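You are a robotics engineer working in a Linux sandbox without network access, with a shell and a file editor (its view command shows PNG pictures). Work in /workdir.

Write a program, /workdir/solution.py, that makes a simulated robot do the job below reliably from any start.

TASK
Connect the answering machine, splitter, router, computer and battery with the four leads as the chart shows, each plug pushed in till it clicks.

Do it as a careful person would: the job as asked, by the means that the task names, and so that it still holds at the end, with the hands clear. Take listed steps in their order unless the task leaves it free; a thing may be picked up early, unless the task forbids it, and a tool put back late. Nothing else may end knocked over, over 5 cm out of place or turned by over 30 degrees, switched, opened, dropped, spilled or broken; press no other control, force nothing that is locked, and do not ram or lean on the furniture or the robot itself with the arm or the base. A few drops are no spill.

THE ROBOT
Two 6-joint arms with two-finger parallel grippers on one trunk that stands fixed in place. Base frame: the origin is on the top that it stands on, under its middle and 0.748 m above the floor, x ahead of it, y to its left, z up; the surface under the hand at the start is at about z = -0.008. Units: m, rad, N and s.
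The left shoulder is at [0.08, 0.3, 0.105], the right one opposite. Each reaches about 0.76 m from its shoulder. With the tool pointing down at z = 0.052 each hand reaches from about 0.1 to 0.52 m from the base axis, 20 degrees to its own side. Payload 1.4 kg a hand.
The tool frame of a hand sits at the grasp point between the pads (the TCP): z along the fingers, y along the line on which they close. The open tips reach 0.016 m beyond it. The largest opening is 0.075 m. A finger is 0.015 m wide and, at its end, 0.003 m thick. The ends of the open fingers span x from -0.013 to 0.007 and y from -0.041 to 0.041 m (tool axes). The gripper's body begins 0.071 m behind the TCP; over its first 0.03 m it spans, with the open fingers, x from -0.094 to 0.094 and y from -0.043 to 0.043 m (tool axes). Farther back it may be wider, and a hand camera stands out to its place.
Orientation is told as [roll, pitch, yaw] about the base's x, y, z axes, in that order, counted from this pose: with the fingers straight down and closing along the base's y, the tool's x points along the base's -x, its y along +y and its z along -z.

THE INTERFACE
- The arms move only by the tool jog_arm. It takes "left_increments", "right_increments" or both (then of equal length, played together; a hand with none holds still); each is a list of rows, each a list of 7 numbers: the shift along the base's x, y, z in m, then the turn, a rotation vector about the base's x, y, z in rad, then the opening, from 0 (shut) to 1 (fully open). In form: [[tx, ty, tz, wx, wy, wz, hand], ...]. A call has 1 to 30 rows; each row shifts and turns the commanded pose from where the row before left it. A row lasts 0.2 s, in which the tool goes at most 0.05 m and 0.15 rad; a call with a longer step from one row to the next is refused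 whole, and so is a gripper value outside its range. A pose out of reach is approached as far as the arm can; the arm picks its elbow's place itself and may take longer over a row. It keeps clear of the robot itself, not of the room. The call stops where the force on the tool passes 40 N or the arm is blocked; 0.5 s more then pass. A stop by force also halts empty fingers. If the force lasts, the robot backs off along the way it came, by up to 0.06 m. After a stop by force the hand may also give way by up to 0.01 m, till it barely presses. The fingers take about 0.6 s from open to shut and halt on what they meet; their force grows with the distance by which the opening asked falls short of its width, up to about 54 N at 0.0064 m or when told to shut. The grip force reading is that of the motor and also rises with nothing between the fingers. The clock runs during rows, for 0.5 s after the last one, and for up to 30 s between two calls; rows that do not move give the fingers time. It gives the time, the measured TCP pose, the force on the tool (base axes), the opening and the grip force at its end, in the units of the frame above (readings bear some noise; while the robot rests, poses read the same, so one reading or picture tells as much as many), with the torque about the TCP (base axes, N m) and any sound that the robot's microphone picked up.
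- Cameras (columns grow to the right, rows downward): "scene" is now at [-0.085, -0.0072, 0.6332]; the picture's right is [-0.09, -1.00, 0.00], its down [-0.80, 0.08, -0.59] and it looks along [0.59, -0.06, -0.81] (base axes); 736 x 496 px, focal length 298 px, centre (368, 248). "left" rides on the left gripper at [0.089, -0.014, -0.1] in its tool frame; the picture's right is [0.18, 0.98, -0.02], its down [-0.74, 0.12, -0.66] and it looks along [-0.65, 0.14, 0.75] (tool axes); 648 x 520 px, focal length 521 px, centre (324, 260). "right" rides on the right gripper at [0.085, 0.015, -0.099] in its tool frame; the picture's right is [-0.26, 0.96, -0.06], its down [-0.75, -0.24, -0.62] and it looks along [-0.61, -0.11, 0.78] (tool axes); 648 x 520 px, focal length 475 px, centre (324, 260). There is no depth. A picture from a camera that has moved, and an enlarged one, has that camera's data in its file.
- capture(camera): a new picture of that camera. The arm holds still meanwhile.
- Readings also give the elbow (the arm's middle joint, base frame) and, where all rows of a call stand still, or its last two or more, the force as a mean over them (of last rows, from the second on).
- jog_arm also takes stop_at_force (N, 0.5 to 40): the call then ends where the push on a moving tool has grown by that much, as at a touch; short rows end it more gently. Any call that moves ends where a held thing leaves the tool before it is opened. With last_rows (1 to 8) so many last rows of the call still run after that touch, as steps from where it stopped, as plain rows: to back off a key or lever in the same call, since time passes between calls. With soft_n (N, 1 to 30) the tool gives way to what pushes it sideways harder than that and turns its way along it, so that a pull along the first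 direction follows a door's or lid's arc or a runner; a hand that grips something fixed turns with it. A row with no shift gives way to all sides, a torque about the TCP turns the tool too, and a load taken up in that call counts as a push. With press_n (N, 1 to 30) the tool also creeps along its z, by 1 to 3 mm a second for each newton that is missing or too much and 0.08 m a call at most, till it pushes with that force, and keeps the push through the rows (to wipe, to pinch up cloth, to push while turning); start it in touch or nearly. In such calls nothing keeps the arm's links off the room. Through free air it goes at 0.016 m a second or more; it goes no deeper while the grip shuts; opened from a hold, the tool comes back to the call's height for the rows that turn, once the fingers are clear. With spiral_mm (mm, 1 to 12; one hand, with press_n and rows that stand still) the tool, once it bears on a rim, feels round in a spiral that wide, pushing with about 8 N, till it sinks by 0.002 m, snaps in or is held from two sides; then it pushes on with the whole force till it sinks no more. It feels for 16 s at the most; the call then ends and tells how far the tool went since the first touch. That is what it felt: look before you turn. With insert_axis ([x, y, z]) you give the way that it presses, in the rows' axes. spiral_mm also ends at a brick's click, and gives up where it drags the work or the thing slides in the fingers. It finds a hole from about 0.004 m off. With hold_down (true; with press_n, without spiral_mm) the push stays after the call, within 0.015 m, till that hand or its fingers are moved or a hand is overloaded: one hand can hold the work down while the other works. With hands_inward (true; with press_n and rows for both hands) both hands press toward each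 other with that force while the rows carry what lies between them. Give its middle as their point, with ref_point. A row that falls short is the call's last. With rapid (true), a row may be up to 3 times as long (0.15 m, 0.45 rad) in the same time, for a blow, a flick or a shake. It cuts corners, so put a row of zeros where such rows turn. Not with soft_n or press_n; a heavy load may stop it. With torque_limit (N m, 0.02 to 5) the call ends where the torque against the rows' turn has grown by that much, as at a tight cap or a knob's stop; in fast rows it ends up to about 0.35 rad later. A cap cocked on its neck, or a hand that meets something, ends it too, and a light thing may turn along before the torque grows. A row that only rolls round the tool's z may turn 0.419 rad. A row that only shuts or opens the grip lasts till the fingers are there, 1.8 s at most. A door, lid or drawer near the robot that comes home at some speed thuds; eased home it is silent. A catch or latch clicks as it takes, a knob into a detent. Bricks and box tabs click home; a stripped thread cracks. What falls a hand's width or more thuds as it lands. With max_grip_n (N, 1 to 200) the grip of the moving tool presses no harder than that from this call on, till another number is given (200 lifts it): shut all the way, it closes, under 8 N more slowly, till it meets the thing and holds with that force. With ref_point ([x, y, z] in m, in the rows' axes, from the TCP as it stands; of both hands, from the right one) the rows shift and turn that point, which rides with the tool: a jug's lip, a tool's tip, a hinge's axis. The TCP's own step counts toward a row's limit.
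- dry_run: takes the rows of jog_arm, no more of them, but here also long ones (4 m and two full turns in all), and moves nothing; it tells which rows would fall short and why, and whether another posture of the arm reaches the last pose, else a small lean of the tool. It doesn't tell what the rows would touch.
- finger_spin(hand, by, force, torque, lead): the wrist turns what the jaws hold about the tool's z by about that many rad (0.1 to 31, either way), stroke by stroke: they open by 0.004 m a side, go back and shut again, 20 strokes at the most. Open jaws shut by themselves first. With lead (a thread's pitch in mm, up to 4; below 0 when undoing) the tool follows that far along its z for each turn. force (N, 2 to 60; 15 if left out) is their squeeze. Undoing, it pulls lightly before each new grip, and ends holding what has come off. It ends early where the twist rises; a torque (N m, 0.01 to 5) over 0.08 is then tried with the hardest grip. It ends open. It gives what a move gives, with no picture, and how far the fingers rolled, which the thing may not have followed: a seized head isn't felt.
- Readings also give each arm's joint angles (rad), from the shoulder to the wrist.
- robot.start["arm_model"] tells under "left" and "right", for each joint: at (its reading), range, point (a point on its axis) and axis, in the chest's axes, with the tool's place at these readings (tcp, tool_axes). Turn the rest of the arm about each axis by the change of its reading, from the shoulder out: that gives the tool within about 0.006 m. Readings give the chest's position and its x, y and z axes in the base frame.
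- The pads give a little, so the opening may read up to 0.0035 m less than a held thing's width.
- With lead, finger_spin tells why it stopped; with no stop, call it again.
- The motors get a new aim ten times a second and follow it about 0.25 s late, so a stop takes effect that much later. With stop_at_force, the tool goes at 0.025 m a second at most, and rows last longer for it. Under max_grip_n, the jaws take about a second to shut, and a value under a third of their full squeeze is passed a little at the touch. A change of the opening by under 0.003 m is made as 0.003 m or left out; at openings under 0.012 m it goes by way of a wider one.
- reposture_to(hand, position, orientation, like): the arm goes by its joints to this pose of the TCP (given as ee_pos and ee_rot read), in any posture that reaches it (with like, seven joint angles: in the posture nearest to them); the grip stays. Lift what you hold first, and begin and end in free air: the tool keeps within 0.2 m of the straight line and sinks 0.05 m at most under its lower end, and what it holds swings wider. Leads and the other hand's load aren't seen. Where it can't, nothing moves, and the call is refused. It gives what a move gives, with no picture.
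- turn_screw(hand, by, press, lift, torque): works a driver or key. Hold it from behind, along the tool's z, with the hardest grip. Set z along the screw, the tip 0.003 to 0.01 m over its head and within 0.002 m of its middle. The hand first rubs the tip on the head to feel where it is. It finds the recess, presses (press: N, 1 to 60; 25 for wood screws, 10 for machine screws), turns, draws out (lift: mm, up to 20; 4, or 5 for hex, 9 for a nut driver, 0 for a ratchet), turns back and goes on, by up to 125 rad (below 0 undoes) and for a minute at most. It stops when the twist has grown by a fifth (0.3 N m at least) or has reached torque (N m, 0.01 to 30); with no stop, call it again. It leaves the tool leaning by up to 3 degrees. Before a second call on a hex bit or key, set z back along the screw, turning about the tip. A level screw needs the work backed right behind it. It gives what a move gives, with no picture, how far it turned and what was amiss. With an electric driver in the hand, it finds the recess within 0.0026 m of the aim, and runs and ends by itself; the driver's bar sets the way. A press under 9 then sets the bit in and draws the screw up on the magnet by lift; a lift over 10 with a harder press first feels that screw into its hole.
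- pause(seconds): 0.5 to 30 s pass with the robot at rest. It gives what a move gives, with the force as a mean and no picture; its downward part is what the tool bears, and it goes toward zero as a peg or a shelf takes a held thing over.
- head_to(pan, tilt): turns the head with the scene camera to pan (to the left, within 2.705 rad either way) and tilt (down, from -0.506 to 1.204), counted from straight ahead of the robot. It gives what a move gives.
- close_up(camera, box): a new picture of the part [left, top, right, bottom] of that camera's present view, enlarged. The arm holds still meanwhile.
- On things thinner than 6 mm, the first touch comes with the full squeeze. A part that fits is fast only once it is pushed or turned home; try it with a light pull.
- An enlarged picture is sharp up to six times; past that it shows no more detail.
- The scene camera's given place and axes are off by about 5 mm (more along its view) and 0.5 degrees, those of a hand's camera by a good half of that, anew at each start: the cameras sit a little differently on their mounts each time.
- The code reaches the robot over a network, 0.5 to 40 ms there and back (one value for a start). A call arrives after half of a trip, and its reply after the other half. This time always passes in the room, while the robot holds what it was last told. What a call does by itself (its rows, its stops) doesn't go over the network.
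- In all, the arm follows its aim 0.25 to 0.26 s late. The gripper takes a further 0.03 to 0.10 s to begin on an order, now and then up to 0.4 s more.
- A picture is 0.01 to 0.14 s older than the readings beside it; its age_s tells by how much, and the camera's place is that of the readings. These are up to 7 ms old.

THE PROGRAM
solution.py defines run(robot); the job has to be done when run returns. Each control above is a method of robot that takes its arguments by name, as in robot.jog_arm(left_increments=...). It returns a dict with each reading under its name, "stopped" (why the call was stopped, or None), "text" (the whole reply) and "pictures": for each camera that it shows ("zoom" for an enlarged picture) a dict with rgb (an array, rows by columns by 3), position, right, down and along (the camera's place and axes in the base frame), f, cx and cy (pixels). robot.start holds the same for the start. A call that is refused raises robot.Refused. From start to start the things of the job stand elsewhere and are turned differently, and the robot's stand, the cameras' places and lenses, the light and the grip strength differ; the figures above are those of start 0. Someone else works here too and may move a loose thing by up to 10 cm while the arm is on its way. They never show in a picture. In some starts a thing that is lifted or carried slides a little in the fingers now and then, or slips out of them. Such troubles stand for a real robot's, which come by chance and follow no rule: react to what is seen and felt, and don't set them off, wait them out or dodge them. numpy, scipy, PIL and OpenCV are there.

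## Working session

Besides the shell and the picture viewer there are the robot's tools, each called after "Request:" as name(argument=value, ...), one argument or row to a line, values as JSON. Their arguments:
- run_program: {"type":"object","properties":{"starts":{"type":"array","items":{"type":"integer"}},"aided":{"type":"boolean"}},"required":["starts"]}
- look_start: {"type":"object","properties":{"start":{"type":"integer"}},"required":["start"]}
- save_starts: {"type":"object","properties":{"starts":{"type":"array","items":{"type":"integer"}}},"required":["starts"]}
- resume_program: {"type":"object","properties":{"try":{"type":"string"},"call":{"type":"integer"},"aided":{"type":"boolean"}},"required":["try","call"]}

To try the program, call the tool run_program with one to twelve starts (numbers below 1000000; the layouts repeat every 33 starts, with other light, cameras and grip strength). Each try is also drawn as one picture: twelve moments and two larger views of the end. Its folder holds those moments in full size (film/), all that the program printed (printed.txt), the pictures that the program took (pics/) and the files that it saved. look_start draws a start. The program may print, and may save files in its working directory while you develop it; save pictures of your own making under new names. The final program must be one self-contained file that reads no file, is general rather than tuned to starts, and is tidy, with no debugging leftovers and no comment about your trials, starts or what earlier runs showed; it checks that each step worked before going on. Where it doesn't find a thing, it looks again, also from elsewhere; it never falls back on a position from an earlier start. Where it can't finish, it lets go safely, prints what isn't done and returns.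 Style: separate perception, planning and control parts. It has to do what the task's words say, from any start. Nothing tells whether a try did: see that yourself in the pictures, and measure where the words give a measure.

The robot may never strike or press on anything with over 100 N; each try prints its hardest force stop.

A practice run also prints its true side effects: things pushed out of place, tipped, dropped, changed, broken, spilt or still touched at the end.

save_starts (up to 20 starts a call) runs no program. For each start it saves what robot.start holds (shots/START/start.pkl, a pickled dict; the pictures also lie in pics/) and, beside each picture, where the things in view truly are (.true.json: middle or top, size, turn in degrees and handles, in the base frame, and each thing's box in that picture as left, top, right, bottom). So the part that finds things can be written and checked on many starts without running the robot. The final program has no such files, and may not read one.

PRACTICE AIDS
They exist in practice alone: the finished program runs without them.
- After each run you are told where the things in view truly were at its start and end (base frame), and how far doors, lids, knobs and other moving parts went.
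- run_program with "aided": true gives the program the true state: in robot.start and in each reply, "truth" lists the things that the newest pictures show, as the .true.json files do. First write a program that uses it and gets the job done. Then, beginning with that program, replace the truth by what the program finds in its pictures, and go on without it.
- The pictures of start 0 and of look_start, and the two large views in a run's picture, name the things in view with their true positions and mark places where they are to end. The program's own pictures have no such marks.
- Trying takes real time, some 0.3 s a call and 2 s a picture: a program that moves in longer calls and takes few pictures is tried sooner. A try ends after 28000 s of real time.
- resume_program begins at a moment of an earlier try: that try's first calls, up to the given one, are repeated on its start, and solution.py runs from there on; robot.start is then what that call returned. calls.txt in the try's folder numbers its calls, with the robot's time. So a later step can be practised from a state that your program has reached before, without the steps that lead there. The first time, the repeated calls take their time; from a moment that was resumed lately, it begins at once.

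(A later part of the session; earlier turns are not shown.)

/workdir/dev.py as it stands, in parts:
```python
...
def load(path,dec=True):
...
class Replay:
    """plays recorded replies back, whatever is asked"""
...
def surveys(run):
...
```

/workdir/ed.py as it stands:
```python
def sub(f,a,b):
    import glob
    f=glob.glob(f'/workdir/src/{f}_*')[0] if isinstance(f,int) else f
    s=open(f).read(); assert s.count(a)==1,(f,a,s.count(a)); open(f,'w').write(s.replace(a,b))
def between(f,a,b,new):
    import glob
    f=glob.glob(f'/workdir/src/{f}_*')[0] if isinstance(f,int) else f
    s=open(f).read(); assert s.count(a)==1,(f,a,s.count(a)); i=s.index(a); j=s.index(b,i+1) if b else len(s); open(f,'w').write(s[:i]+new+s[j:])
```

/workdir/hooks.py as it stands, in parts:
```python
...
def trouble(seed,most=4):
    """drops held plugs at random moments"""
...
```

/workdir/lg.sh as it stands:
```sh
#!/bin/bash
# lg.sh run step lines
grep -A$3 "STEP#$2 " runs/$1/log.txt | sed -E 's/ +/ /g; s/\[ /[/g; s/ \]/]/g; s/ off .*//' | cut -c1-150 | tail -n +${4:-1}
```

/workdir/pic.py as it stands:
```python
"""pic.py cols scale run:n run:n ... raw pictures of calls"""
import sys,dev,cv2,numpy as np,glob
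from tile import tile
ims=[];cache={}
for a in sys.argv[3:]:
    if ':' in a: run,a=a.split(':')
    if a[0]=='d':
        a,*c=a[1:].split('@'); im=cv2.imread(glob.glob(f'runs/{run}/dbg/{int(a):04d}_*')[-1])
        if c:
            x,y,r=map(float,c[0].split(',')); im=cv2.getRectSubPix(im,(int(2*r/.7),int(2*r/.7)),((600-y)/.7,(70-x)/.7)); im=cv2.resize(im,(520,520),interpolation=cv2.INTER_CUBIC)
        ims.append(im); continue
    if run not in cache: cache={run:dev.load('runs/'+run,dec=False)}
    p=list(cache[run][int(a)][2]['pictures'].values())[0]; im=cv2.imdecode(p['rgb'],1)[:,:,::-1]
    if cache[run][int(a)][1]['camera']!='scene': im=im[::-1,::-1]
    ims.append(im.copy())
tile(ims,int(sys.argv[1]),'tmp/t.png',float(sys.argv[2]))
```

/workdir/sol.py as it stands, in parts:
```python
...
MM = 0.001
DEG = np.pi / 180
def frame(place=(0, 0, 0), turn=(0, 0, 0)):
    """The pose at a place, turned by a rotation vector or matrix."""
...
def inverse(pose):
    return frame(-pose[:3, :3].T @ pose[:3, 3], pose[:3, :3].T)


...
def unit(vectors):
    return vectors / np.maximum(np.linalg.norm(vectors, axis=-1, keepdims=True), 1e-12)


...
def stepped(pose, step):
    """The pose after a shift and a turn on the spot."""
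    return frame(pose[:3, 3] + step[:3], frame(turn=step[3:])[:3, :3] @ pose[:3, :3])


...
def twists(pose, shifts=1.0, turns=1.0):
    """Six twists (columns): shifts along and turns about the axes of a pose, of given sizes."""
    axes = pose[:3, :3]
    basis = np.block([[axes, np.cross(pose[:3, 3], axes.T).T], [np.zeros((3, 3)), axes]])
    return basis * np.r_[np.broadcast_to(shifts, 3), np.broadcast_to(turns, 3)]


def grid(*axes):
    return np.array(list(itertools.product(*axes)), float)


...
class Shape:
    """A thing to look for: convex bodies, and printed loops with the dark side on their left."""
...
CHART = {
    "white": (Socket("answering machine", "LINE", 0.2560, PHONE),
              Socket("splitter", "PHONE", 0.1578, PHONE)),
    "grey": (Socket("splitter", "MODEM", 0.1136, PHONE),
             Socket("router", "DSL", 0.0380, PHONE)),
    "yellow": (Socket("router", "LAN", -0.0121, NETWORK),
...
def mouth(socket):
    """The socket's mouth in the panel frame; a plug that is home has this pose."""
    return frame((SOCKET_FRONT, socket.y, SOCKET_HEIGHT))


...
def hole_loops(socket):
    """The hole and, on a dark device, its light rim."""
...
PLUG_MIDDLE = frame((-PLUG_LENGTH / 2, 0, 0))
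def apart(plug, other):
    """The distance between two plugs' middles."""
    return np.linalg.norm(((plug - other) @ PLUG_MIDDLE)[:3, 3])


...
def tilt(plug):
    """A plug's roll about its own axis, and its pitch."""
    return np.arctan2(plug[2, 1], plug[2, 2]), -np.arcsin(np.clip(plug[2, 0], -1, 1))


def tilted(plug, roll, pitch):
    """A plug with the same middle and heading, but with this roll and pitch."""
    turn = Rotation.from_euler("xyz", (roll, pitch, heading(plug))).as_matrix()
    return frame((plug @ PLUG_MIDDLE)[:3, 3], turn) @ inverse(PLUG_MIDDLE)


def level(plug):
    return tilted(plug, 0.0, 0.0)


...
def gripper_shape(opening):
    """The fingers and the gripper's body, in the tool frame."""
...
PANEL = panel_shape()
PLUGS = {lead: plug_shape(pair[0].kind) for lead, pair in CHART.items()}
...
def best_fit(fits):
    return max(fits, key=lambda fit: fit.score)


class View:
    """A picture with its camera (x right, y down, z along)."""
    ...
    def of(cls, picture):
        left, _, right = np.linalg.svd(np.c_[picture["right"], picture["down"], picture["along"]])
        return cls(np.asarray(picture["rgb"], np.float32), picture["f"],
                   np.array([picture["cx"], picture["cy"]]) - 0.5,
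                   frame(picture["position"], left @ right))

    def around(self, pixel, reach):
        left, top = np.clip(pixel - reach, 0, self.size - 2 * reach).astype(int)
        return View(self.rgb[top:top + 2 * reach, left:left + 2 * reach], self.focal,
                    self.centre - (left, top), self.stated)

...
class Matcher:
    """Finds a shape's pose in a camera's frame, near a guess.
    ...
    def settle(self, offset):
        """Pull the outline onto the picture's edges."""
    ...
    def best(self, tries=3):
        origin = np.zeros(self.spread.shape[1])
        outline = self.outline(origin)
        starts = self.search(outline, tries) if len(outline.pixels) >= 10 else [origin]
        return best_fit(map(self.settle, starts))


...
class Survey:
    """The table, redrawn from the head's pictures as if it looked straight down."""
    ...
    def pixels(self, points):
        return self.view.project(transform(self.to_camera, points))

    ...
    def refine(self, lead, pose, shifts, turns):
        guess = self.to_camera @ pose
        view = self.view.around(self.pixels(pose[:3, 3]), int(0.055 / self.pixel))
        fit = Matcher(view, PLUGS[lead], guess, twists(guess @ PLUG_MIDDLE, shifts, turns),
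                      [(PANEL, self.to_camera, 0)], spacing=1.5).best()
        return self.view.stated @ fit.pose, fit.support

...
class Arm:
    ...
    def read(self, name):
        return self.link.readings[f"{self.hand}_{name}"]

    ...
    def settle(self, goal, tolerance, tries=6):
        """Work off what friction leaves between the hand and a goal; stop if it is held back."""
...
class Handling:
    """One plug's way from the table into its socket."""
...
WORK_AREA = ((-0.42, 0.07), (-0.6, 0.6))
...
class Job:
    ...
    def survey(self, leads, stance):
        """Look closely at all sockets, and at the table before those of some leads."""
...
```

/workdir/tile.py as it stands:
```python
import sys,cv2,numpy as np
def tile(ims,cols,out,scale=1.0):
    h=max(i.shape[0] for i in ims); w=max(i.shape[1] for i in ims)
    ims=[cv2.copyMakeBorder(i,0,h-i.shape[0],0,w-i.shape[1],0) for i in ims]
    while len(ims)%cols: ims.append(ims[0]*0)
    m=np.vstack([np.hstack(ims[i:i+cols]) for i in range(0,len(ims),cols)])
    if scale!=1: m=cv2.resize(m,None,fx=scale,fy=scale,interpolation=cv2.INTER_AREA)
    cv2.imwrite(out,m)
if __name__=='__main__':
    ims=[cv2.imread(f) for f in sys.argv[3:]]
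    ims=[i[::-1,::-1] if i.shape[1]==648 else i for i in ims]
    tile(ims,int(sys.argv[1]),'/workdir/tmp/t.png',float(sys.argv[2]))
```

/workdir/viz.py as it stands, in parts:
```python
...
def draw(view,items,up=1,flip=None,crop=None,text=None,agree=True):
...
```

```bash
cd /workdir && python3 pic.py 4 0.7 024_start100:d523@-35,50,60 024_start105:d916@-35,158,60 d$(ls runs/024_start105/dbg | grep top | tail -5 | head -1| cut -c1-4)@-35,158,60 024_start110:d$(ls runs/024_start110/dbg | grep top | tail -5 | head -1| cut -c1-4)@-35,0,90 600 601 024_start131:d$(ls runs/024_start131/dbg | grep top | tail -5 | head -1| cut -c1-4)@-35,256,60 024_start120:d$(ls runs/024_start120/dbg | grep top | tail -5 | head -1| cut -c1-4)@-35,158,60; ./lg.sh 024_start110 597 12;  ./lg.sh 024_start110 207 36
```

```text
STEP#597 cpu 74 ('right', 'yellow', 'LAN', '[-29.9 57. 6.1] [-7.9 -0.2 69.7]', 'grip', [0.28, 0.11])
 #598 632.5 r d[352.9 590.4 -45.7] [-39.6 42.7 82.9] [-0.2 -16.1 75.3] F [-4.8 -4.9 -2.2] op 20.6 
 #599 633.2 r d[0.2 0.2 -15.] [-39.8 42.5 69.8] [-0.1 -16.1 75.3] F [-0.5 0.2 1.] op 20.6 
 #600 633.9 r d[0. 0. 0.] [-39.8 42.5 69.9] [-0.1 -16.1 75.3] F [0.5 -0.7 -0.3] op 20.6 
 fit#601 panel sup 0.82 n 795
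 fit#602 plug sup 0.30 n 216
 fit#602 plug sup 0.32 n 233
 fit#602 plug sup 0.35 n 207
 fit#602 plug sup 0.43 n 236
Trying again, as the yellow plug is not where the head saw it.
 #603 642.9 r d[-356.1 -589. 59.7] [-317.4 -540.6 127.] [1.1 -18. -85.1] F [0.3 0.5 -0.5] op 20.6 
 fit#604 panel sup 0.68 n 925
 seen#609 b:1.25:-1.44 y:1.13:-0.70
STEP#207 cpu 29 ('right', 'black', 'OUTPUT', '[-0.7 -276. 46.] [0. 0. 0.]', 'grip', [0.5, 0.0])
 #208 221.6 r d[344.3 251.8 -28.9] [-24.4 -276.9 105.2] [-0.2 -17.1 -0.3] F [-1.4 0.1 -0.4] op 21.0 
 #209 222.3 r d[0. 0. 0.] [-24.4 -277. 105.2] [-0.2 -17.1 -0.3] F [-1.4 -0.2 -1.] op 21.0 
 fit#210 panel sup 0.88 n 772
 fit#211 plug sup 0.85 n 170
 #212 224.5 r d[-6.7 1.4 -26.8] [-32.4 -275.6 72.4] [0.8 -28.1 0.6] F [0.5 0.4 0.5] op 21.0 
 #213 225.5 r d[0.6 -0.8 1.7] [-32.2 -275.3 73.1] [1.2 -28.2 0.4] F [-0.7 0.6 -0.2] op 21.0 
 #214 226.4 r d[0.4 -0.9 1.1] [-32.3 -276.4 73.9] [1.3 -28.3 0.4] F [0.7 0.1 -0.5] op 21.0 
 fit#215 plug sup 0.77 n 279
 #216 227.9 r d[-1. -0.7 -15.] [-32.8 -277.3 61.6] [-0.3 -28.7 0.2] F [0.2 -0.3 0.4] op 21.0 
 #217 228.8 r d[-0.4 -0.1 -2.3] [-33. -277.9 59.2] [-0.4 -28.5 0.6] F [-0.3 0.3 0.1] op 21.0 
 hold0 [-0.4 0.5 -0.4] [0.2 -0. 0.] plug [-8.8 -277.3 47.4] [-0.2 0.1 0.4]
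 #218 230.0 r d[0. 0. 0.] [-32.9 -277.6 58.9] [-0.2 -28.6 0.6] F [-0.1 1. 1.6] op 11.9 
 #219 231.1 r d[-0.4 0. 25.] [-31.3 -277.3 70.8] [-0.2 -28.1 0.6] F [3. 1. -13.9] op 11.9 
 fit#220 plug sup 0.29 n 202
 fit#220 plug sup 0.60 n 226
 hold [-1.3 0.1 -8.3] [0.1 17.4 0.3] at [1.6 -1. 4.8] [-0.1 17.9 0.8]
 #222 233.2 r d[-35.6 2.9 -44.7] [-35.1 -277.3 63.1] [-0.2 -25.9 0.7] F [-1.1 0.6 8.4] op 11.9 
 #223 234.6 r d[4.6 -1.9 -2.5] [-49.8 -278.1 51.7] [-0.3 -3.4 1.4] F [1.4 0.3 0.8] op 11.5 {'stopped': 'stopped in row 3 (right hand): the force on th
LAY [-45. -276. 25.8] [0.1 0. -0.]
 #225 238.2 r d[-27.6 5.1 9.9] [-69.8 -277.4 46.8] [0.3 -46.8 -0.5] F [1.2 0.4 1.5] op 11.5 
 #226 239.3 r d[-2.8 1.9 -9.3] [-74.4 -275.4 36.8] [0. -46. -0.2] F [0. 0.1 1.2] op 11.5 
 #227 240.4 r d[0. 0. 0.] [-74.3 -275.4 36.9] [0. -46. -0.2] F [0.1 -0.3 -0.2] op 20.6 
 #228 241.6 r d[-18.2 2. 17.2] [-93. -275.3 52.6] [-0.1 -45.8 -0.2] F [0.8 1. 0.3] op 20.6 
Trying again, as jog_arm was refused: row 1 steps farther than a row can; nothing moved.
 #229 245.7 r d[-273. -259.9 67.5] [-316.8 -539.5 131.] [-0.2 -17.5 -85.] F [0.6 0.8 -0.8] op 20.6 
 fit#230 panel sup 0.71 n 923
 seen#235 w:1.43:-0.06 w:1.42:-0.12 y:1.39:-0.51 b:1.38:-1.64 b:1.32:-1.56 g:1.28:-0.60
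STEP#236 cpu 33 ('left', 'white', 'LINE', '[-153.7 369.5 6.1] [0.6 -0.2 5.9]', 'grip', [0.5, 0.0])
 #237 252.1 l d[247.6 -234.8 -69.2] [-177.6 368.3 64.1] [0. -17.3 6.2] F [1.1 0.7 1.3] op 21.0 
 #238 252.8 l d[0. 0. 0.] [-177.6 368.3 64.1] [0. -17.3 6.2] F [0. 0.3 1.1] op 21.0 
 fit#239 panel sup 0.93 n 123
 fit#240 plug sup 0.86 n 246
 #241 254.9 l d[-0.6 -2.9 -27.3] [-180.3 364.8 33.7] [0.1 -28.2 5.5] F [0.9 -0.9 0.2] op 21.0 
 #242 255.9 l d[1.4 0.7 1.] [-178.9 364.9 33.9] [-0.1 -28.4 5.6] F [0.6 0.8 -0.9] op 21.0 
 #243 256.8 l d[0.3 0.7 0.9] [-178.7 365.6 34.1] [-0.1 -28.4 5.8] F [-0.5 0.2 -0.4] op 21.0 
 fit#244 plug sup 0.88 n 297Traceback (most recent call last):
  File "/workdir/pic.py", line 8, in <module>
    a,*c=a[1:].split('@'); im=cv2.imread(glob.glob(f'runs/{run}/dbg/{int(a):04d}_*')[-1])
                                         ~~~~~~~~~~~~~~~~~~~~~~~~~~~~~~~~~~~~~~~~~~~^^^^
IndexError: list index out of range
```

View /workdir/tmp/t.png

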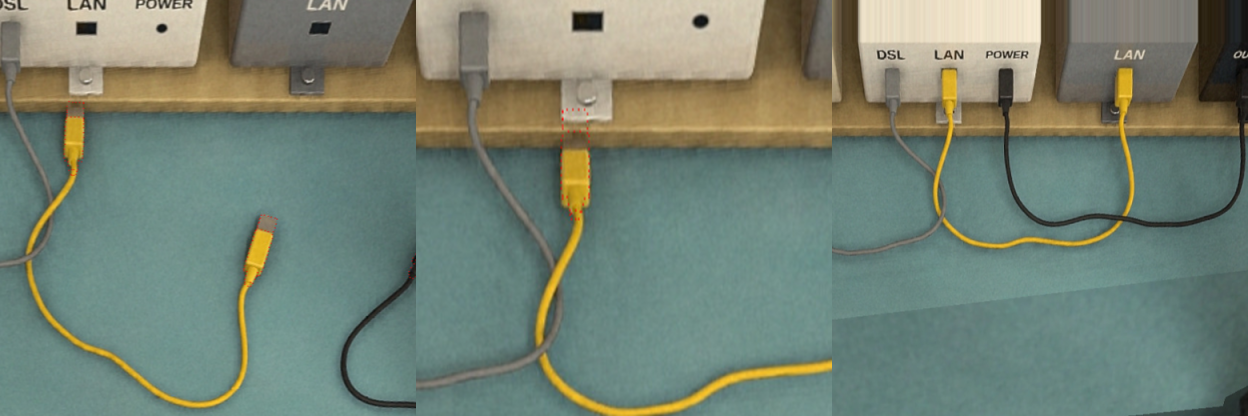

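```bash
cd /workdir && t(){ ls runs/$1/dbg | grep top | tail -5 | head -1| cut -c1-4; }; python3 pic.py 4 0.7 024_start100:d$(ls runs/024_start100/dbg | grep top | tail -1| cut -c1-4)@-35,30,60 024_start105:d$(t 024_start105)@-35,158,60 024_start110:d$(t 024_start110)@-35,0,90 601 602 024_start131:d$(t 024_start131)@-35,256,60 024_start120:d$(t 024_start120)@-35,158,60 && grep -E " seen" runs/024_start100/log.txt | tail -2
```

```text
 seen#524 y:1.33:-0.59
 seen#530 y:1.33:-0.58
```

View /workdir/tmp/t.png

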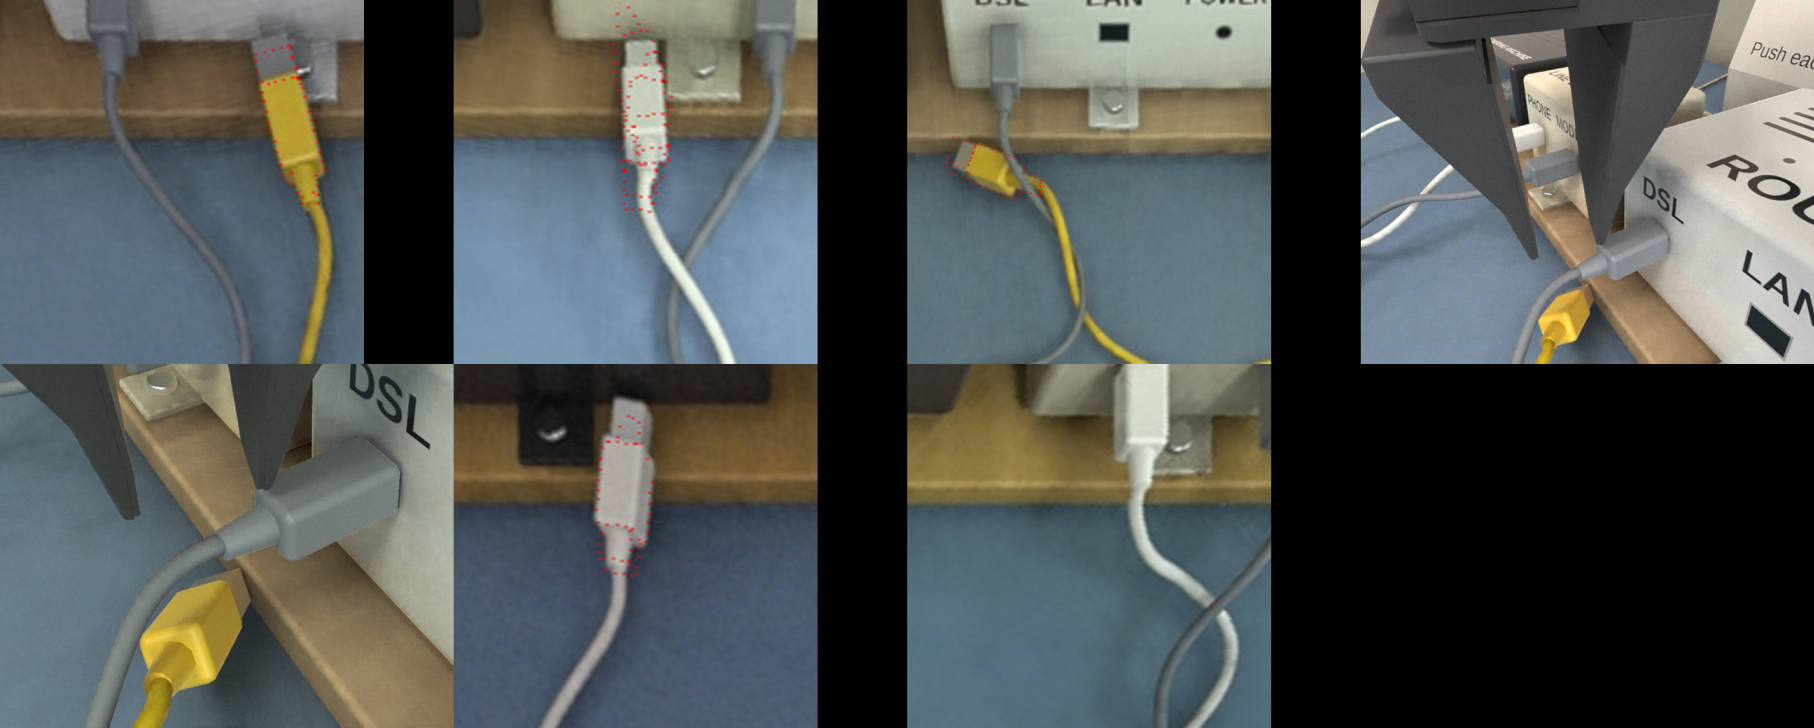

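```bash
cd /workdir && ./lg.sh 024_start120 590 70 | grep -vE "^ #[0-9]+ [0-9.]+ l d\[-?[0-9]\.[0-9]? -?[0-9]\.[0-9]? -?[0-9]\.[0-9]?\].*op (20|21|11)" | cut -c1-135; cat > tmp/half.py <<'EOF'
import sys; sys.path.insert(0,'/workdir')
import sol,dev,numpy as np,cv2
from sol import *
from tile import tile
ims=[]
for run,lead,k,lo,hi in (('024_start105','yellow',0,100,150),('024_start120','white',1,630,680),('024_start131','yellow',0,190,240)):
    for n,vs,head,pl in dev.surveys('runs/'+run):
        if lo<n<hi and head is not None:
            S=Survey(vs,head,WORK_AREA,.0007); socket=CHART[lead][k]
            view, home = S.view.around(S.pixels(mouth(socket)[:3, 3]), 60), mouth(socket)
            hole = Matcher(view, Shape([], hole_loops(socket)), S.to_camera, twists(S.to_camera @ home, 0.3 * MM, 0.001), spacing=1.0).settle(np.zeros(6))
            print(run,n,round(hole.support,2),[(round(p[0,3]*1000,1),round(s,2)) for p,s in (S.refine(lead, home @ frame((-d * MM, 0, 0)),(3 * MM, 0.3 * MM, 0.2 * MM), (0.01, 0.02, 0.02)) for d in (2,7))])
            ims.append(cv2.resize(np.uint8(view.rgb[...,::-1]),None,fx=3,fy=3)); break
tile(ims,3,'tmp/t.png',1)
EOF
python3 tmp/half.py
```

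```text
STEP#590 cpu 75 ('left', 'white', 'PHONE', '[-124.9 177.7 6.] [-1.1 0.4 175.9]', 'grip', [0.25, 3.14])
 #591 592.6 l d[-31.4 -496.5 -70.1] [-115.5 176.5 64.5] [-0.5 -14.4 -3.9] F [2.3 -3.6 1.7] op 21.0 
 fit#593 panel sup 0.86 n 464
 fit#594 plug sup 0.85 n 327
 #595 595.6 l d[-5.7 -3.7 -26.5] [-119.3 177. 37.6] [-0.2 -27.2 -0.9] F [-0.1 0.9 -0.9] op 21.0 
 fit#596 plug sup 0.83 n 439
 #597 597.2 l d[-2.5 0.4 -17.2] [-120.4 178.5 22.5] [0.4 -28.3 -1.1] F [-0.1 -0.6 0.3] op 21.0 
 hold0 [-0.8 -0.9 0.5] [-0. 0.1 -0.] plug [-127.5 179.1 7.4] [-0.2 13.6 178.9]
 #603 603.0 l d[0. 0. 0.] [-121.7 177.9 20.2] [0.1 -27.6 -1.] F [0.9 -1. 1.] op 12.0 
covered
 #604 604.3 l d[29.6 20.2 4.2] [-87.9 176.4 25.4] [0.5 -27.4 -1.3] F [-0.2 -1. -0.7] op 12.0 
 #605 605.5 l d[-0.1 0.3 25.1] [-87.9 176.8 48.9] [0.4 -27.3 -1.3] F [-0.2 -0.6 0.3] op 12.0 
 fit#606 plug sup 0.77 n 403
 hold [-1.5 -0.1 0.4] [-0.6 -0.3 -0.] at [-81.6 19.3 -9.4] [-0.9 12.6 178.8]
 #608 612.4 l d[48.1 15.5 32.3] [-38.5 159.3 84.] [-0.7 -16.2 -157.1] F [-3.2 3.4 -1.6] op 12.0 
 #609 614.1 l d[6.5 2.9 -23.7] [-31.2 156.3 63.3] [-0.7 -14.9 -179.7] F [0.8 -0.7 1.4] op 12.0 
 #610 614.9 l d[0. 0. 0.] [-31. 156.4 63.2] [-0.7 -14.9 -179.6] F [0. 0.4 -0.5] op 12.0 
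 fit#611 panel sup 0.95 n 311
 fit#612 plug sup 0.87 n 126
 hold [-0.4 0.1 1.3] [-0.3 -0.6 0.2] at [-10.8 -1.4 8.3] [0.3 -1. 0.5]
 #613 616.5 l d[5.5 6.2 -7.6] [-23.8 156.7 56.] [-0.3 -15.1 -179.9] F [-0.1 0.3 0.2] op 12.0 
 #614 617.4 l d[-0.5 0.7 0.3] [-24.7 158.1 54.3] [-0.5 -15.1 179.5] F [3.9 -3. 0.] op 12.0 
 #615 618.4 l d[0.8 0.3 1.5] [-23.3 158.8 53.8] [-0.8 -15.2 -179.9] F [0. 0.7 0.3] op 12.0 
 #616 619.3 l d[0.3 -0.9 1.9] [-23.2 158. 54.7] [-0.5 -15.4 -180.] F [-0.6 -0.2 0.2] op 12.0 
 #617 620.2 l d[-0.1 -0.4 1.1] [-23. 156.7 56.8] [-0.4 -15.1 179.8] F [1.4 -0.7 -0.2] op 12.0 
 #618 621.2 l d[-0.9 0.3 -0.5] [-23.4 157.9 55.2] [-0.4 -15.5 179.9] F [-0.7 -1.6 -0.2] op 12.0 
 fit#619 panel sup 0.94 n 352
 fit#620 plug sup 0.82 n 23
 hold [-0.5 0.1 1.4] [-0.3 -1. 0.1] at [-3.6 0.4 -1.] [0.2 -0.2 -0.1]
 #621 622.6 l d[0.6 0.1 1.3] [-23.9 158.3 55.4] [-0.5 -15.1 179.9] F [-0.3 -0.4 -0.3] op 12.0 
 #622 623.7 l d[0.6 -0.2 0.9] [-23.2 157.6 56.4] [-0.4 -15.4 179.9] F [-3.2 2.4 -0.8] op 12.0 
 fit#623 panel sup 0.94 n 348
 fit#624 plug sup 0.81 n 73
 hold [-0.4 -0. 1.3] [-0.2 -0.8 -0.1] at [-3.5 0.1 0.4] [0.2 0. -0.4]
 lined
 #625 627.3 l d[39. 30.8 2.4] [-10.3 158.7 56.1] [-0.4 -13.4 -179.5] F [-5.7 -3.3 -1.4] op 12.0 
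 fit#626 panel sup 0.92 n 366
 tip 8.1 -0.2 1.9
 #627 629.2 l d[19.5 16.2 2.3] [-7.2 159.3 56.] [-0.6 -13.3 -179.3] F [-12.4 -7.6 -1.3] op 12.0 
 #628 630.6 l d[14.3 13.4 3.5] [-5.5 159.5 56.6] [-0.5 -13.1 -179.2] F [-10.3 -13.5 -0.1] op 12.0 
 #629 632.0 l d[13.6 13.7 4.4] [-4.2 159.9 56.1] [-0.8 -13. -179.1] F [-21.1 -11.7 -1.9] op 12.0 
 #630 636.1 l d[12.9 14. 5.3] [-3.1 160.3 56.] [-0.7 -12.8 -179.] F [-20.8 -15.7 -1.8] op 12.0 
 #631 640.3 l d[12.1 14.2 6.1] [-1.7 160.7 56.1] [-0.9 -12.6 -178.9] F [-23. -19. -1.6] op 12.0 
 #632 644.0 l d[-103. -95.8 -24.3] [-11.8 158.1 56.6] [-0.3 -14.4 -179.7] F [-0.4 -0.8 -0.5] op 12.0 
 #633 645.1 l d[0.6 1.2 0.7] [-11.9 158.1 56.7] [-0.3 -14.6 -179.7] F [1.4 -1.1 0.2] op 12.0 
 fit#634 plug sup 0.00 n 0
 #636 647.5 l d[4.8 4.3 24.2] [-6.1 157.7 80.7] [-0.3 -14.6 -179.8] F [2.5 -2.5 -0.3] op 21.0 
Trying again, as the white plug does not show between the fingers.
 #637 654.0 l d[-61.2 435.2 50.2] [204.8 526.7 130.9] [0.1 -17.2 -3.] F [-2.6 -1.3 -1.8] op 21.0 
 #638 655.0 l d[-3.6 13.5 0.] [210.3 539.8 130.1] [0.5 -17.3 2.8] F [-0.6 -0.8 -0.3] op 21.0 
 fit#639 panel sup 0.69 n 762
 seen#644 
 #645 660.3 l d[99.6 -461.2 0.4] [12. 127.1 133.9] [-0.3 -17.5 -81.1] F [-1.1 1.7 -1.6] op 21.0 
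 seen#651 
 #652 665.4 l d[-100.2 460.2 -4.5] [209.2 537.5 126.8] [0.6 -17.1 2.3] F [-0.7 0. -1.8] op 21.0 
 #653 669.5 r d[58.6 386. -1.7] [-25.1 86.5 129.5] [0. -17.4 3.9] F [-0.7 -1.6 -0.7] op 21.0 
 seen#659 w:1.14:-0.23
 #660 672.9 r d[-33.2 -273.2 -1.5] [-221.7 -107.9 130.4] [-0.2 -16.9 -38.3] F [0.3 0.1 1.2] op 21.0 
 #661 675.5 l d[69.5 -179.4 3.1] [154. 362.3 129.4] [-0. -17.1 -38.3] F [-0.7 -0.6 0.9] op 21.0 
 seen#667 w:1.14:-0.23
 #668 679.0 l d[-15.1 92.3 0.6] [198. 441.2 131.] [0.1 -17.3 -19.] F [0.7 0.4 0.6] op 21.0 
 #669 681.6 r d[59.8 -114.6 0.9] [-243.8 -232.6 129.4] [0.2 -17.2 -58.3] F [-1.3 0.4 -0.7] op 21.0 
 seen#675 w:1.14:-0.23
 #676 685.1 l d[-52.2 87.9 -1.] [210.9 537.2 130.] [-0.3 -17.3 3.1] F [0.8 -0.6 0.3] op 21.0 
024_start105 118 0.65 [(np.float64(-6.1), 0.77), (np.float64(-6.2), 0.77)]
024_start120 644 0.66 [(np.float64(-4.6), 0.79), (np.float64(-4.7), 0.78)]
024_start131 206 0.58 [(np.float64(-6.0), 0.77), (np.float64(-6.1), 0.77)]
```

View /workdir/tmp/t.png

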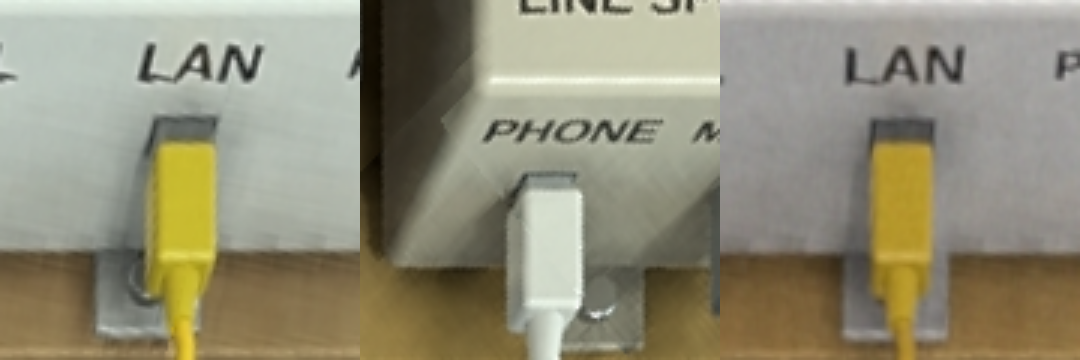

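```bash
cd /workdir && cat > tmp/grab.py <<'EOF'
import sys,os; sys.path.insert(0,'/workdir')
import sol,dev,hooks,pickle,numpy as np
run=sys.argv[1]; os.makedirs('/workdir/tmp/rp_'+run,exist_ok=True); os.chdir('/workdir/tmp/rp_'+run)
robot=dev.Replay('/workdir/runs/'+run); out=[]
hooks.LOG=open('/dev/null','w')
if len(sys.argv)<3: hooks.trouble(int(abs(sum(robot.start['left_force']))*1000+robot.start['left_ee_pos'][2]*1e5))
f=sol.Handling.spot
def spot(s):
    a=s.arm; p=robot.R[robot.n+1][2]['pictures']['zoom']
    e=dict(n=robot.n+1,pic=p,pose=a.pose,tic=a.tool_in_camera,opening=a.read('opening'),lead=s.lead,plug=s.step.plug.pose,eye=s.step.plug.survey.eye,tt=s.step.plug.survey.table_tone,res=None); out.append(e)
    e['res']=f(s); return e['res']
sol.Handling.spot=spot
sol.MOST_ROUNDS=22
sys.stdout=hooks.LOG
try: sol.run(robot)
except SystemExit as e: print(e,file=sys.stderr)
pickle.dump(out,open(f'/workdir/tmp/spot_{run}.pkl','wb')); print(run,len(out),robot.n,file=sys.stderr)
EOF
cat > tmp/holes.py <<'EOF'
import sys; sys.path.insert(0,'/workdir')
import sol,dev,numpy as np,cv2,collections
from sol import *
res=collections.defaultdict(list)
for run in sys.argv[1:]:
    last=-99
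    for n,vs,head,pl in dev.surveys('runs/'+run):
        skip=n-last<12 or head is None; last=n
        if skip: continue
        S=Survey(vs,head,WORK_AREA,.0007)
        for lead in CHART:
          for socket in CHART[lead]:
            view, home = S.view.around(S.pixels(mouth(socket)[:3, 3]), 60), mouth(socket)
            hole = Matcher(view, Shape([], hole_loops(socket)), S.to_camera, twists(S.to_camera @ home, 0.3 * MM, 0.001), spacing=1.0).settle(np.zeros(6))
            p,s=S.refine(lead, home @ frame((-3 * MM, 0, 0)),(3 * MM, 0.3 * MM, 0.2 * MM), (0.01, 0.02, 0.02))
            res[lead,socket.label+socket.device[0],socket in pl].append((hole.support,s,s-hole.support,apart(p,home)*1000))
np.set_printoptions(precision=2,suppress=True)
for k,a in sorted(res.items()): print(k,len(a),np.min(a,0),np.max(a,0))
EOF
(for r in 110 100 105; do python3 tmp/grab.py 024_start$r; done) & (for r in 120 131; do python3 tmp/grab.py 024_start$r; done; python3 tmp/holes.py 019_start3 019_start7 020_start17 020_start20 021_start26 021_start29 022_start31 016_start21 ); wait
```

```text
('black', 'OUTPUTb', False) 46 [ 0.62  0.09 -0.81  0.07] [ 0.91  0.3  -0.43  7.88]
('black', 'OUTPUTb', True) 27 [0.   0.16 0.16 0.27] [0.11 0.64 0.53 7.31]
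('black', 'POWERr', False) 53 [ 0.68  0.05 -0.92  0.95] [ 0.99  0.17 -0.59  8.59]
('black', 'POWERr', True) 20 [0.09 0.67 0.5  0.12] [0.22 0.83 0.73 0.69]
('grey', 'DSLr', False) 29 [ 0.65  0.15 -0.8   0.1 ] [ 0.97  0.19 -0.47  8.56]
('grey', 'DSLr', True) 44 [ 0.32  0.25 -0.19  0.04] [0.52 0.78 0.43 0.46]
('grey', 'MODEMs', False) 21 [ 0.91  0.15 -0.8   0.14] [ 0.97  0.28 -0.65  7.52]
('grey', 'MODEMs', True) 52 [ 0.    0.22 -0.26  0.04] [0.5  0.75 0.58 0.92]
('white', 'LINEa', False) 32 [ 0.74  0.2  -0.63  0.03] [ 0.87  0.42 -0.33  8.86]
('white', 'LINEa', True) 41 [0.19 0.79 0.53 0.07] [0.34 0.91 0.66 1.69]
('white', 'PHONEs', False) 39 [ 0.92  0.14 -0.83  0.22] [ 0.98  0.29 -0.66  7.56]
('white', 'PHONEs', True) 34 [0.   0.75 0.72 0.29] [0.05 0.89 0.89 1.01]
('yellow', 'LANc', False) 36 [ 0.82  0.21 -0.72  0.2 ] [ 0.96  0.36 -0.48 11.05]
('yellow', 'LANc', True) 37 [0.   0.54 0.3  0.03] [0.27 0.86 0.86 3.38]
('yellow', 'LANr', False) 33 [ 0.91  0.22 -0.74  0.15] [ 0.99  0.41 -0.53  8.39]
('yellow', 'LANr', True) 40 [ 0.08  0.57 -0.03  0.06] [0.6  0.83 0.73 1.72]024_start120 13 716
024_start110 22 1017
024_start131 12 887
024_start100 11 530
024_start105 13 956
```

```bash
cd /workdir && cat > tmp/sp.py <<'EOF'
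import sys; sys.path.insert(0,'/workdir')
import sol,pickle,glob,cv2,time,viz,hooks
from sol import *
from tile import tile
ims=[]
for f in sorted(glob.glob('tmp/spot_*.pkl')):
    for e in pickle.load(open(f,'rb')):
        if '110' in f and e['n']>700: continue
        p=dict(e['pic']); p['rgb']=cv2.imdecode(p['rgb'],1); view=View.of(p)
        to_cam=e['tic']@inverse(e['pose']); flat=level(e['plug']); lead=e['lead']
        cov=[(gripper_shape(e['opening']),e['tic'],.0003),(PANEL,to_cam,0)]
        def fit(guess,spread): return Matcher(view,PLUGS[lead],to_cam@guess,twists(to_cam)@spread,cov).best()
        b=fit(flat, twists(flat @ PLUG_MIDDLE, (0.004, 0.003, 0.003), (0.15, 0.08, 0.05)))
        if b.support>.76: continue
        ray=unit(e['eye']-flat[:3,3]); t=time.time()
        fs=[]
        for rise,roll,pitch in grid((0.002,0.012),np.arange(-60,91,30)*DEG,(-.3,0,.3)):
            g=frame(rise*ray)@tilted(flat,roll,pitch)
            fs.append(fit(g,np.c_[twists(g @ PLUG_MIDDLE, 0.003, (0.2, 0.12, 0.15)), [*0.005 * ray, 0, 0, 0]]))
        o=best_fit(fs)
        print(f[-7:-4],e['n'],lead,f'{b.support:.2f} {o.support:.2f} n{sum(x.support>o.support-.03 for x in fs)} {time.time()-t:.0f}s',hooks.fmt(e['plug']),hooks.fmt(inverse(to_cam)@o.pose),e['res'] is not None and hooks.fmt(e['res']))
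        ims.append(viz.draw(view,[(PLUGS[lead],o.pose,cov)],flip=True,text=str(e['n'])))
tile(ims,5,'tmp/t.png',.5)
EOF
python3 tmp/sp.py | sed -E 's/ +/ /g'
```

```text
105 393 white 0.50 0.87 n11 3s [-30.5 234.2 5.9] [-11.6 0.3 58. ] [-33.3 230.6 9. ] [-24.5 14.2 50.1] [-33.2 230.6 9. ] [-24.5 14.2 50.1]
110 515 grey 0.64 0.86 n9 4s [-55. 41.1 6. ] [ 9.3 0.2 14.9] [-58.2 40.4 10.3] [39.2 10. 14.4] [-58.1 40.4 10.3] [39.2 10. 14.4]
110 602 yellow 0.30 0.49 n1 4s [-29.9 57. 6.1] [-7.9 -0.2 69.7] [-36.1 54.4 10.1] [-19.9 29.6 53.5] False
110 648 yellow 0.27 0.42 n2 4s [-29.9 57. 6.1] [-7.7 -0.1 69.6] [-34.9 55.8 10. ] [73.9 26.6 52.4] False
110 694 yellow 0.25 0.66 n1 4s [-30.3 57.1 6.3] [-8.1 -0.3 69.4] [-33.4 54.6 9.5] [-23. 27. 48.8] False
120 361 white 0.64 0.74 n4 2s [-49.5 154.8 5.9] [ -2.6 0.6 -168.1] [-51.4 156.4 9.7] [ 86.1 28. -164.7] [-49.9 156.2 13. ] [ 92.4 17.3 -164. ]
131 244 black 0.76 0.78 n5 3s [ -82.3 -465.1 6.1] [ 1.1 -0.2 22.1] [ -79.7 -465.4 3.8] [-1.3 -1.8 21.8] [ -80. -465.4 3.6] [-4. -1.4 21.9]
131 668 yellow 0.73 0.73 n6 4s [-65.4 -64.7 6. ] [ 1.7 -0.3 2.5] [-67. -64.9 8.1] [-0.5 1. 2.7] [-66.9 -65. 8. ] [-0.3 0.9 2.7]
```

View /workdir/tmp/t.png

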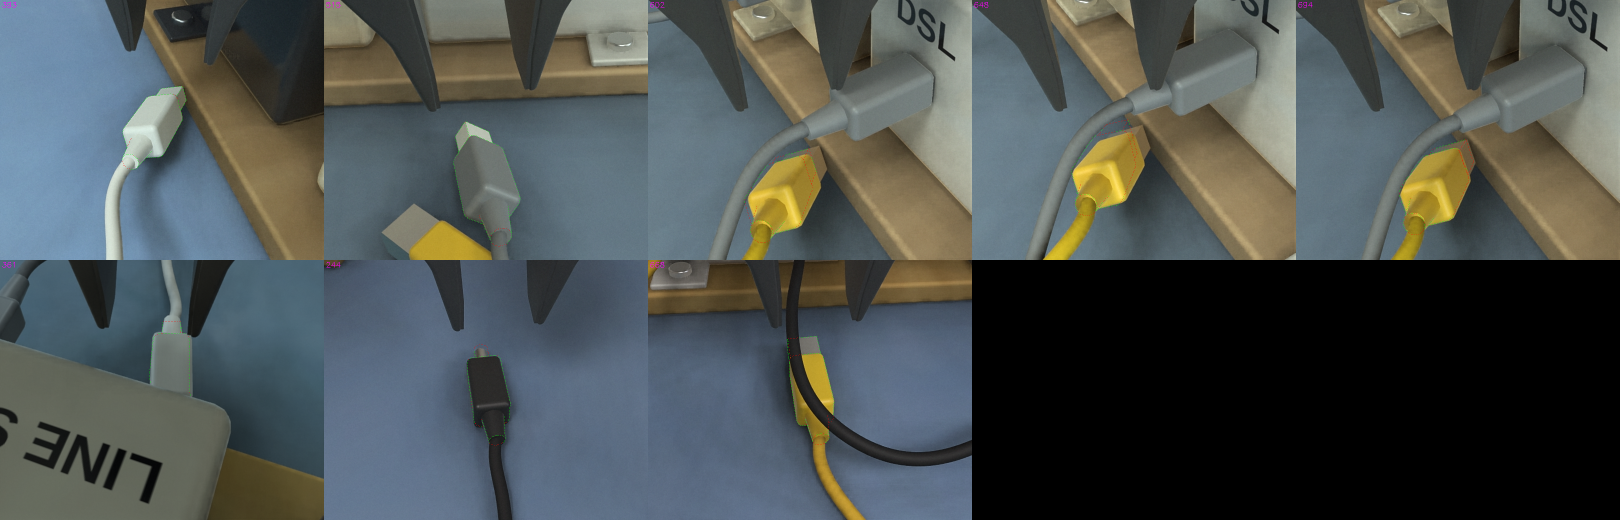

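```bash
cd /workdir && python3 - <<'EOF'
from ed import *
between('tmp/sp.py',"        for rise,roll,pitch in","        print(",'''        def sp(g): return np.c_[twists(g @ PLUG_MIDDLE, 0.003, (0.2, 0.12, 0.1)), [*0.008 * ray, 0, 0, 0]]
        across=unit(np.cross(ray,flat[:3,0]))
        for roll,pitch in grid(np.arange(-60,91,30)*DEG,(-.3,0,.3,.6)):
            g=stepped(flat@PLUG_MIDDLE,np.r_[.006*ray,pitch*across])@inverse(PLUG_MIDDLE)
            g=tilted(g,roll,tilt(g)[1])
            fs.append(fit(g,sp(g)))
        fs.sort(key=lambda x:-x.score); print([round(x.support,2) for x in fs[:4]])
        fs+=[fit(g:=inverse(to_cam)@x.pose,sp(g)/2) for x in fs[:4]]
        o=best_fit(fs)
''')
EOF
python3 tmp/sp.py | sed -E 's/ +/ /g'
```

```text
[0.87, 0.87, 0.87, 0.87]
105 393 white 0.50 0.87 n9 2s [-30.5 234.2 5.9] [-11.6 0.3 58. ] [-33.2 230.6 9. ] [-24.4 14.2 50.1] [-33.2 230.6 9. ] [-24.5 14.2 50.1]
[0.86, 0.86, 0.87, 0.86]
110 515 grey 0.64 0.86 n9 3s [-55. 41.1 6. ] [ 9.3 0.2 14.9] [-58.1 40.4 10.3] [39.3 10. 14.4] [-58.1 40.4 10.3] [39.2 10. 14.4]
[0.86, 0.84, 0.57, 0.56]
110 602 yellow 0.30 0.86 n5 3s [-29.9 57. 6.1] [-7.9 -0.2 69.7] [-33.7 52.6 11.5] [-23.5 28.1 48.4] False
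[0.88, 0.83, 0.57, 0.48]
110 648 yellow 0.27 0.88 n3 3s [-29.9 57. 6.1] [-7.7 -0.1 69.6] [-33.8 52.9 11.3] [-23.2 27.6 48.6] False
[0.86, 0.87, 0.61, 0.61]
110 694 yellow 0.25 0.86 n5 3s [-30.3 57.1 6.3] [-8.1 -0.3 69.4] [-33.7 52.9 11.3] [-23.3 27.6 48.5] False
[0.75, 0.73, 0.73, 0.69]
120 361 white 0.64 0.73 n7 2s [-49.5 154.8 5.9] [ -2.6 0.6 -168.1] [-53.5 156. 7. ] [ 89.4 24.9 -162.7] [-49.9 156.2 13. ] [ 92.4 17.3 -164. ]
[0.76, 0.74, 0.76, 0.72]
131 244 black 0.76 0.77 n7 2s [ -82.3 -465.1 6.1] [ 1.1 -0.2 22.1] [ -79.3 -465.3 3. ] [-4.9 -1.8 21.9] [ -80. -465.4 3.6] [-4. -1.4 21.9]
[0.74, 0.74, 0.73, 0.62]
131 668 yellow 0.73 0.74 n7 2s [-65.4 -64.7 6. ] [ 1.7 -0.3 2.5] [-67.1 -64.9 8.2] [-0.5 1.1 2.7] [-66.9 -65. 8. ] [-0.3 0.9 2.7]
```

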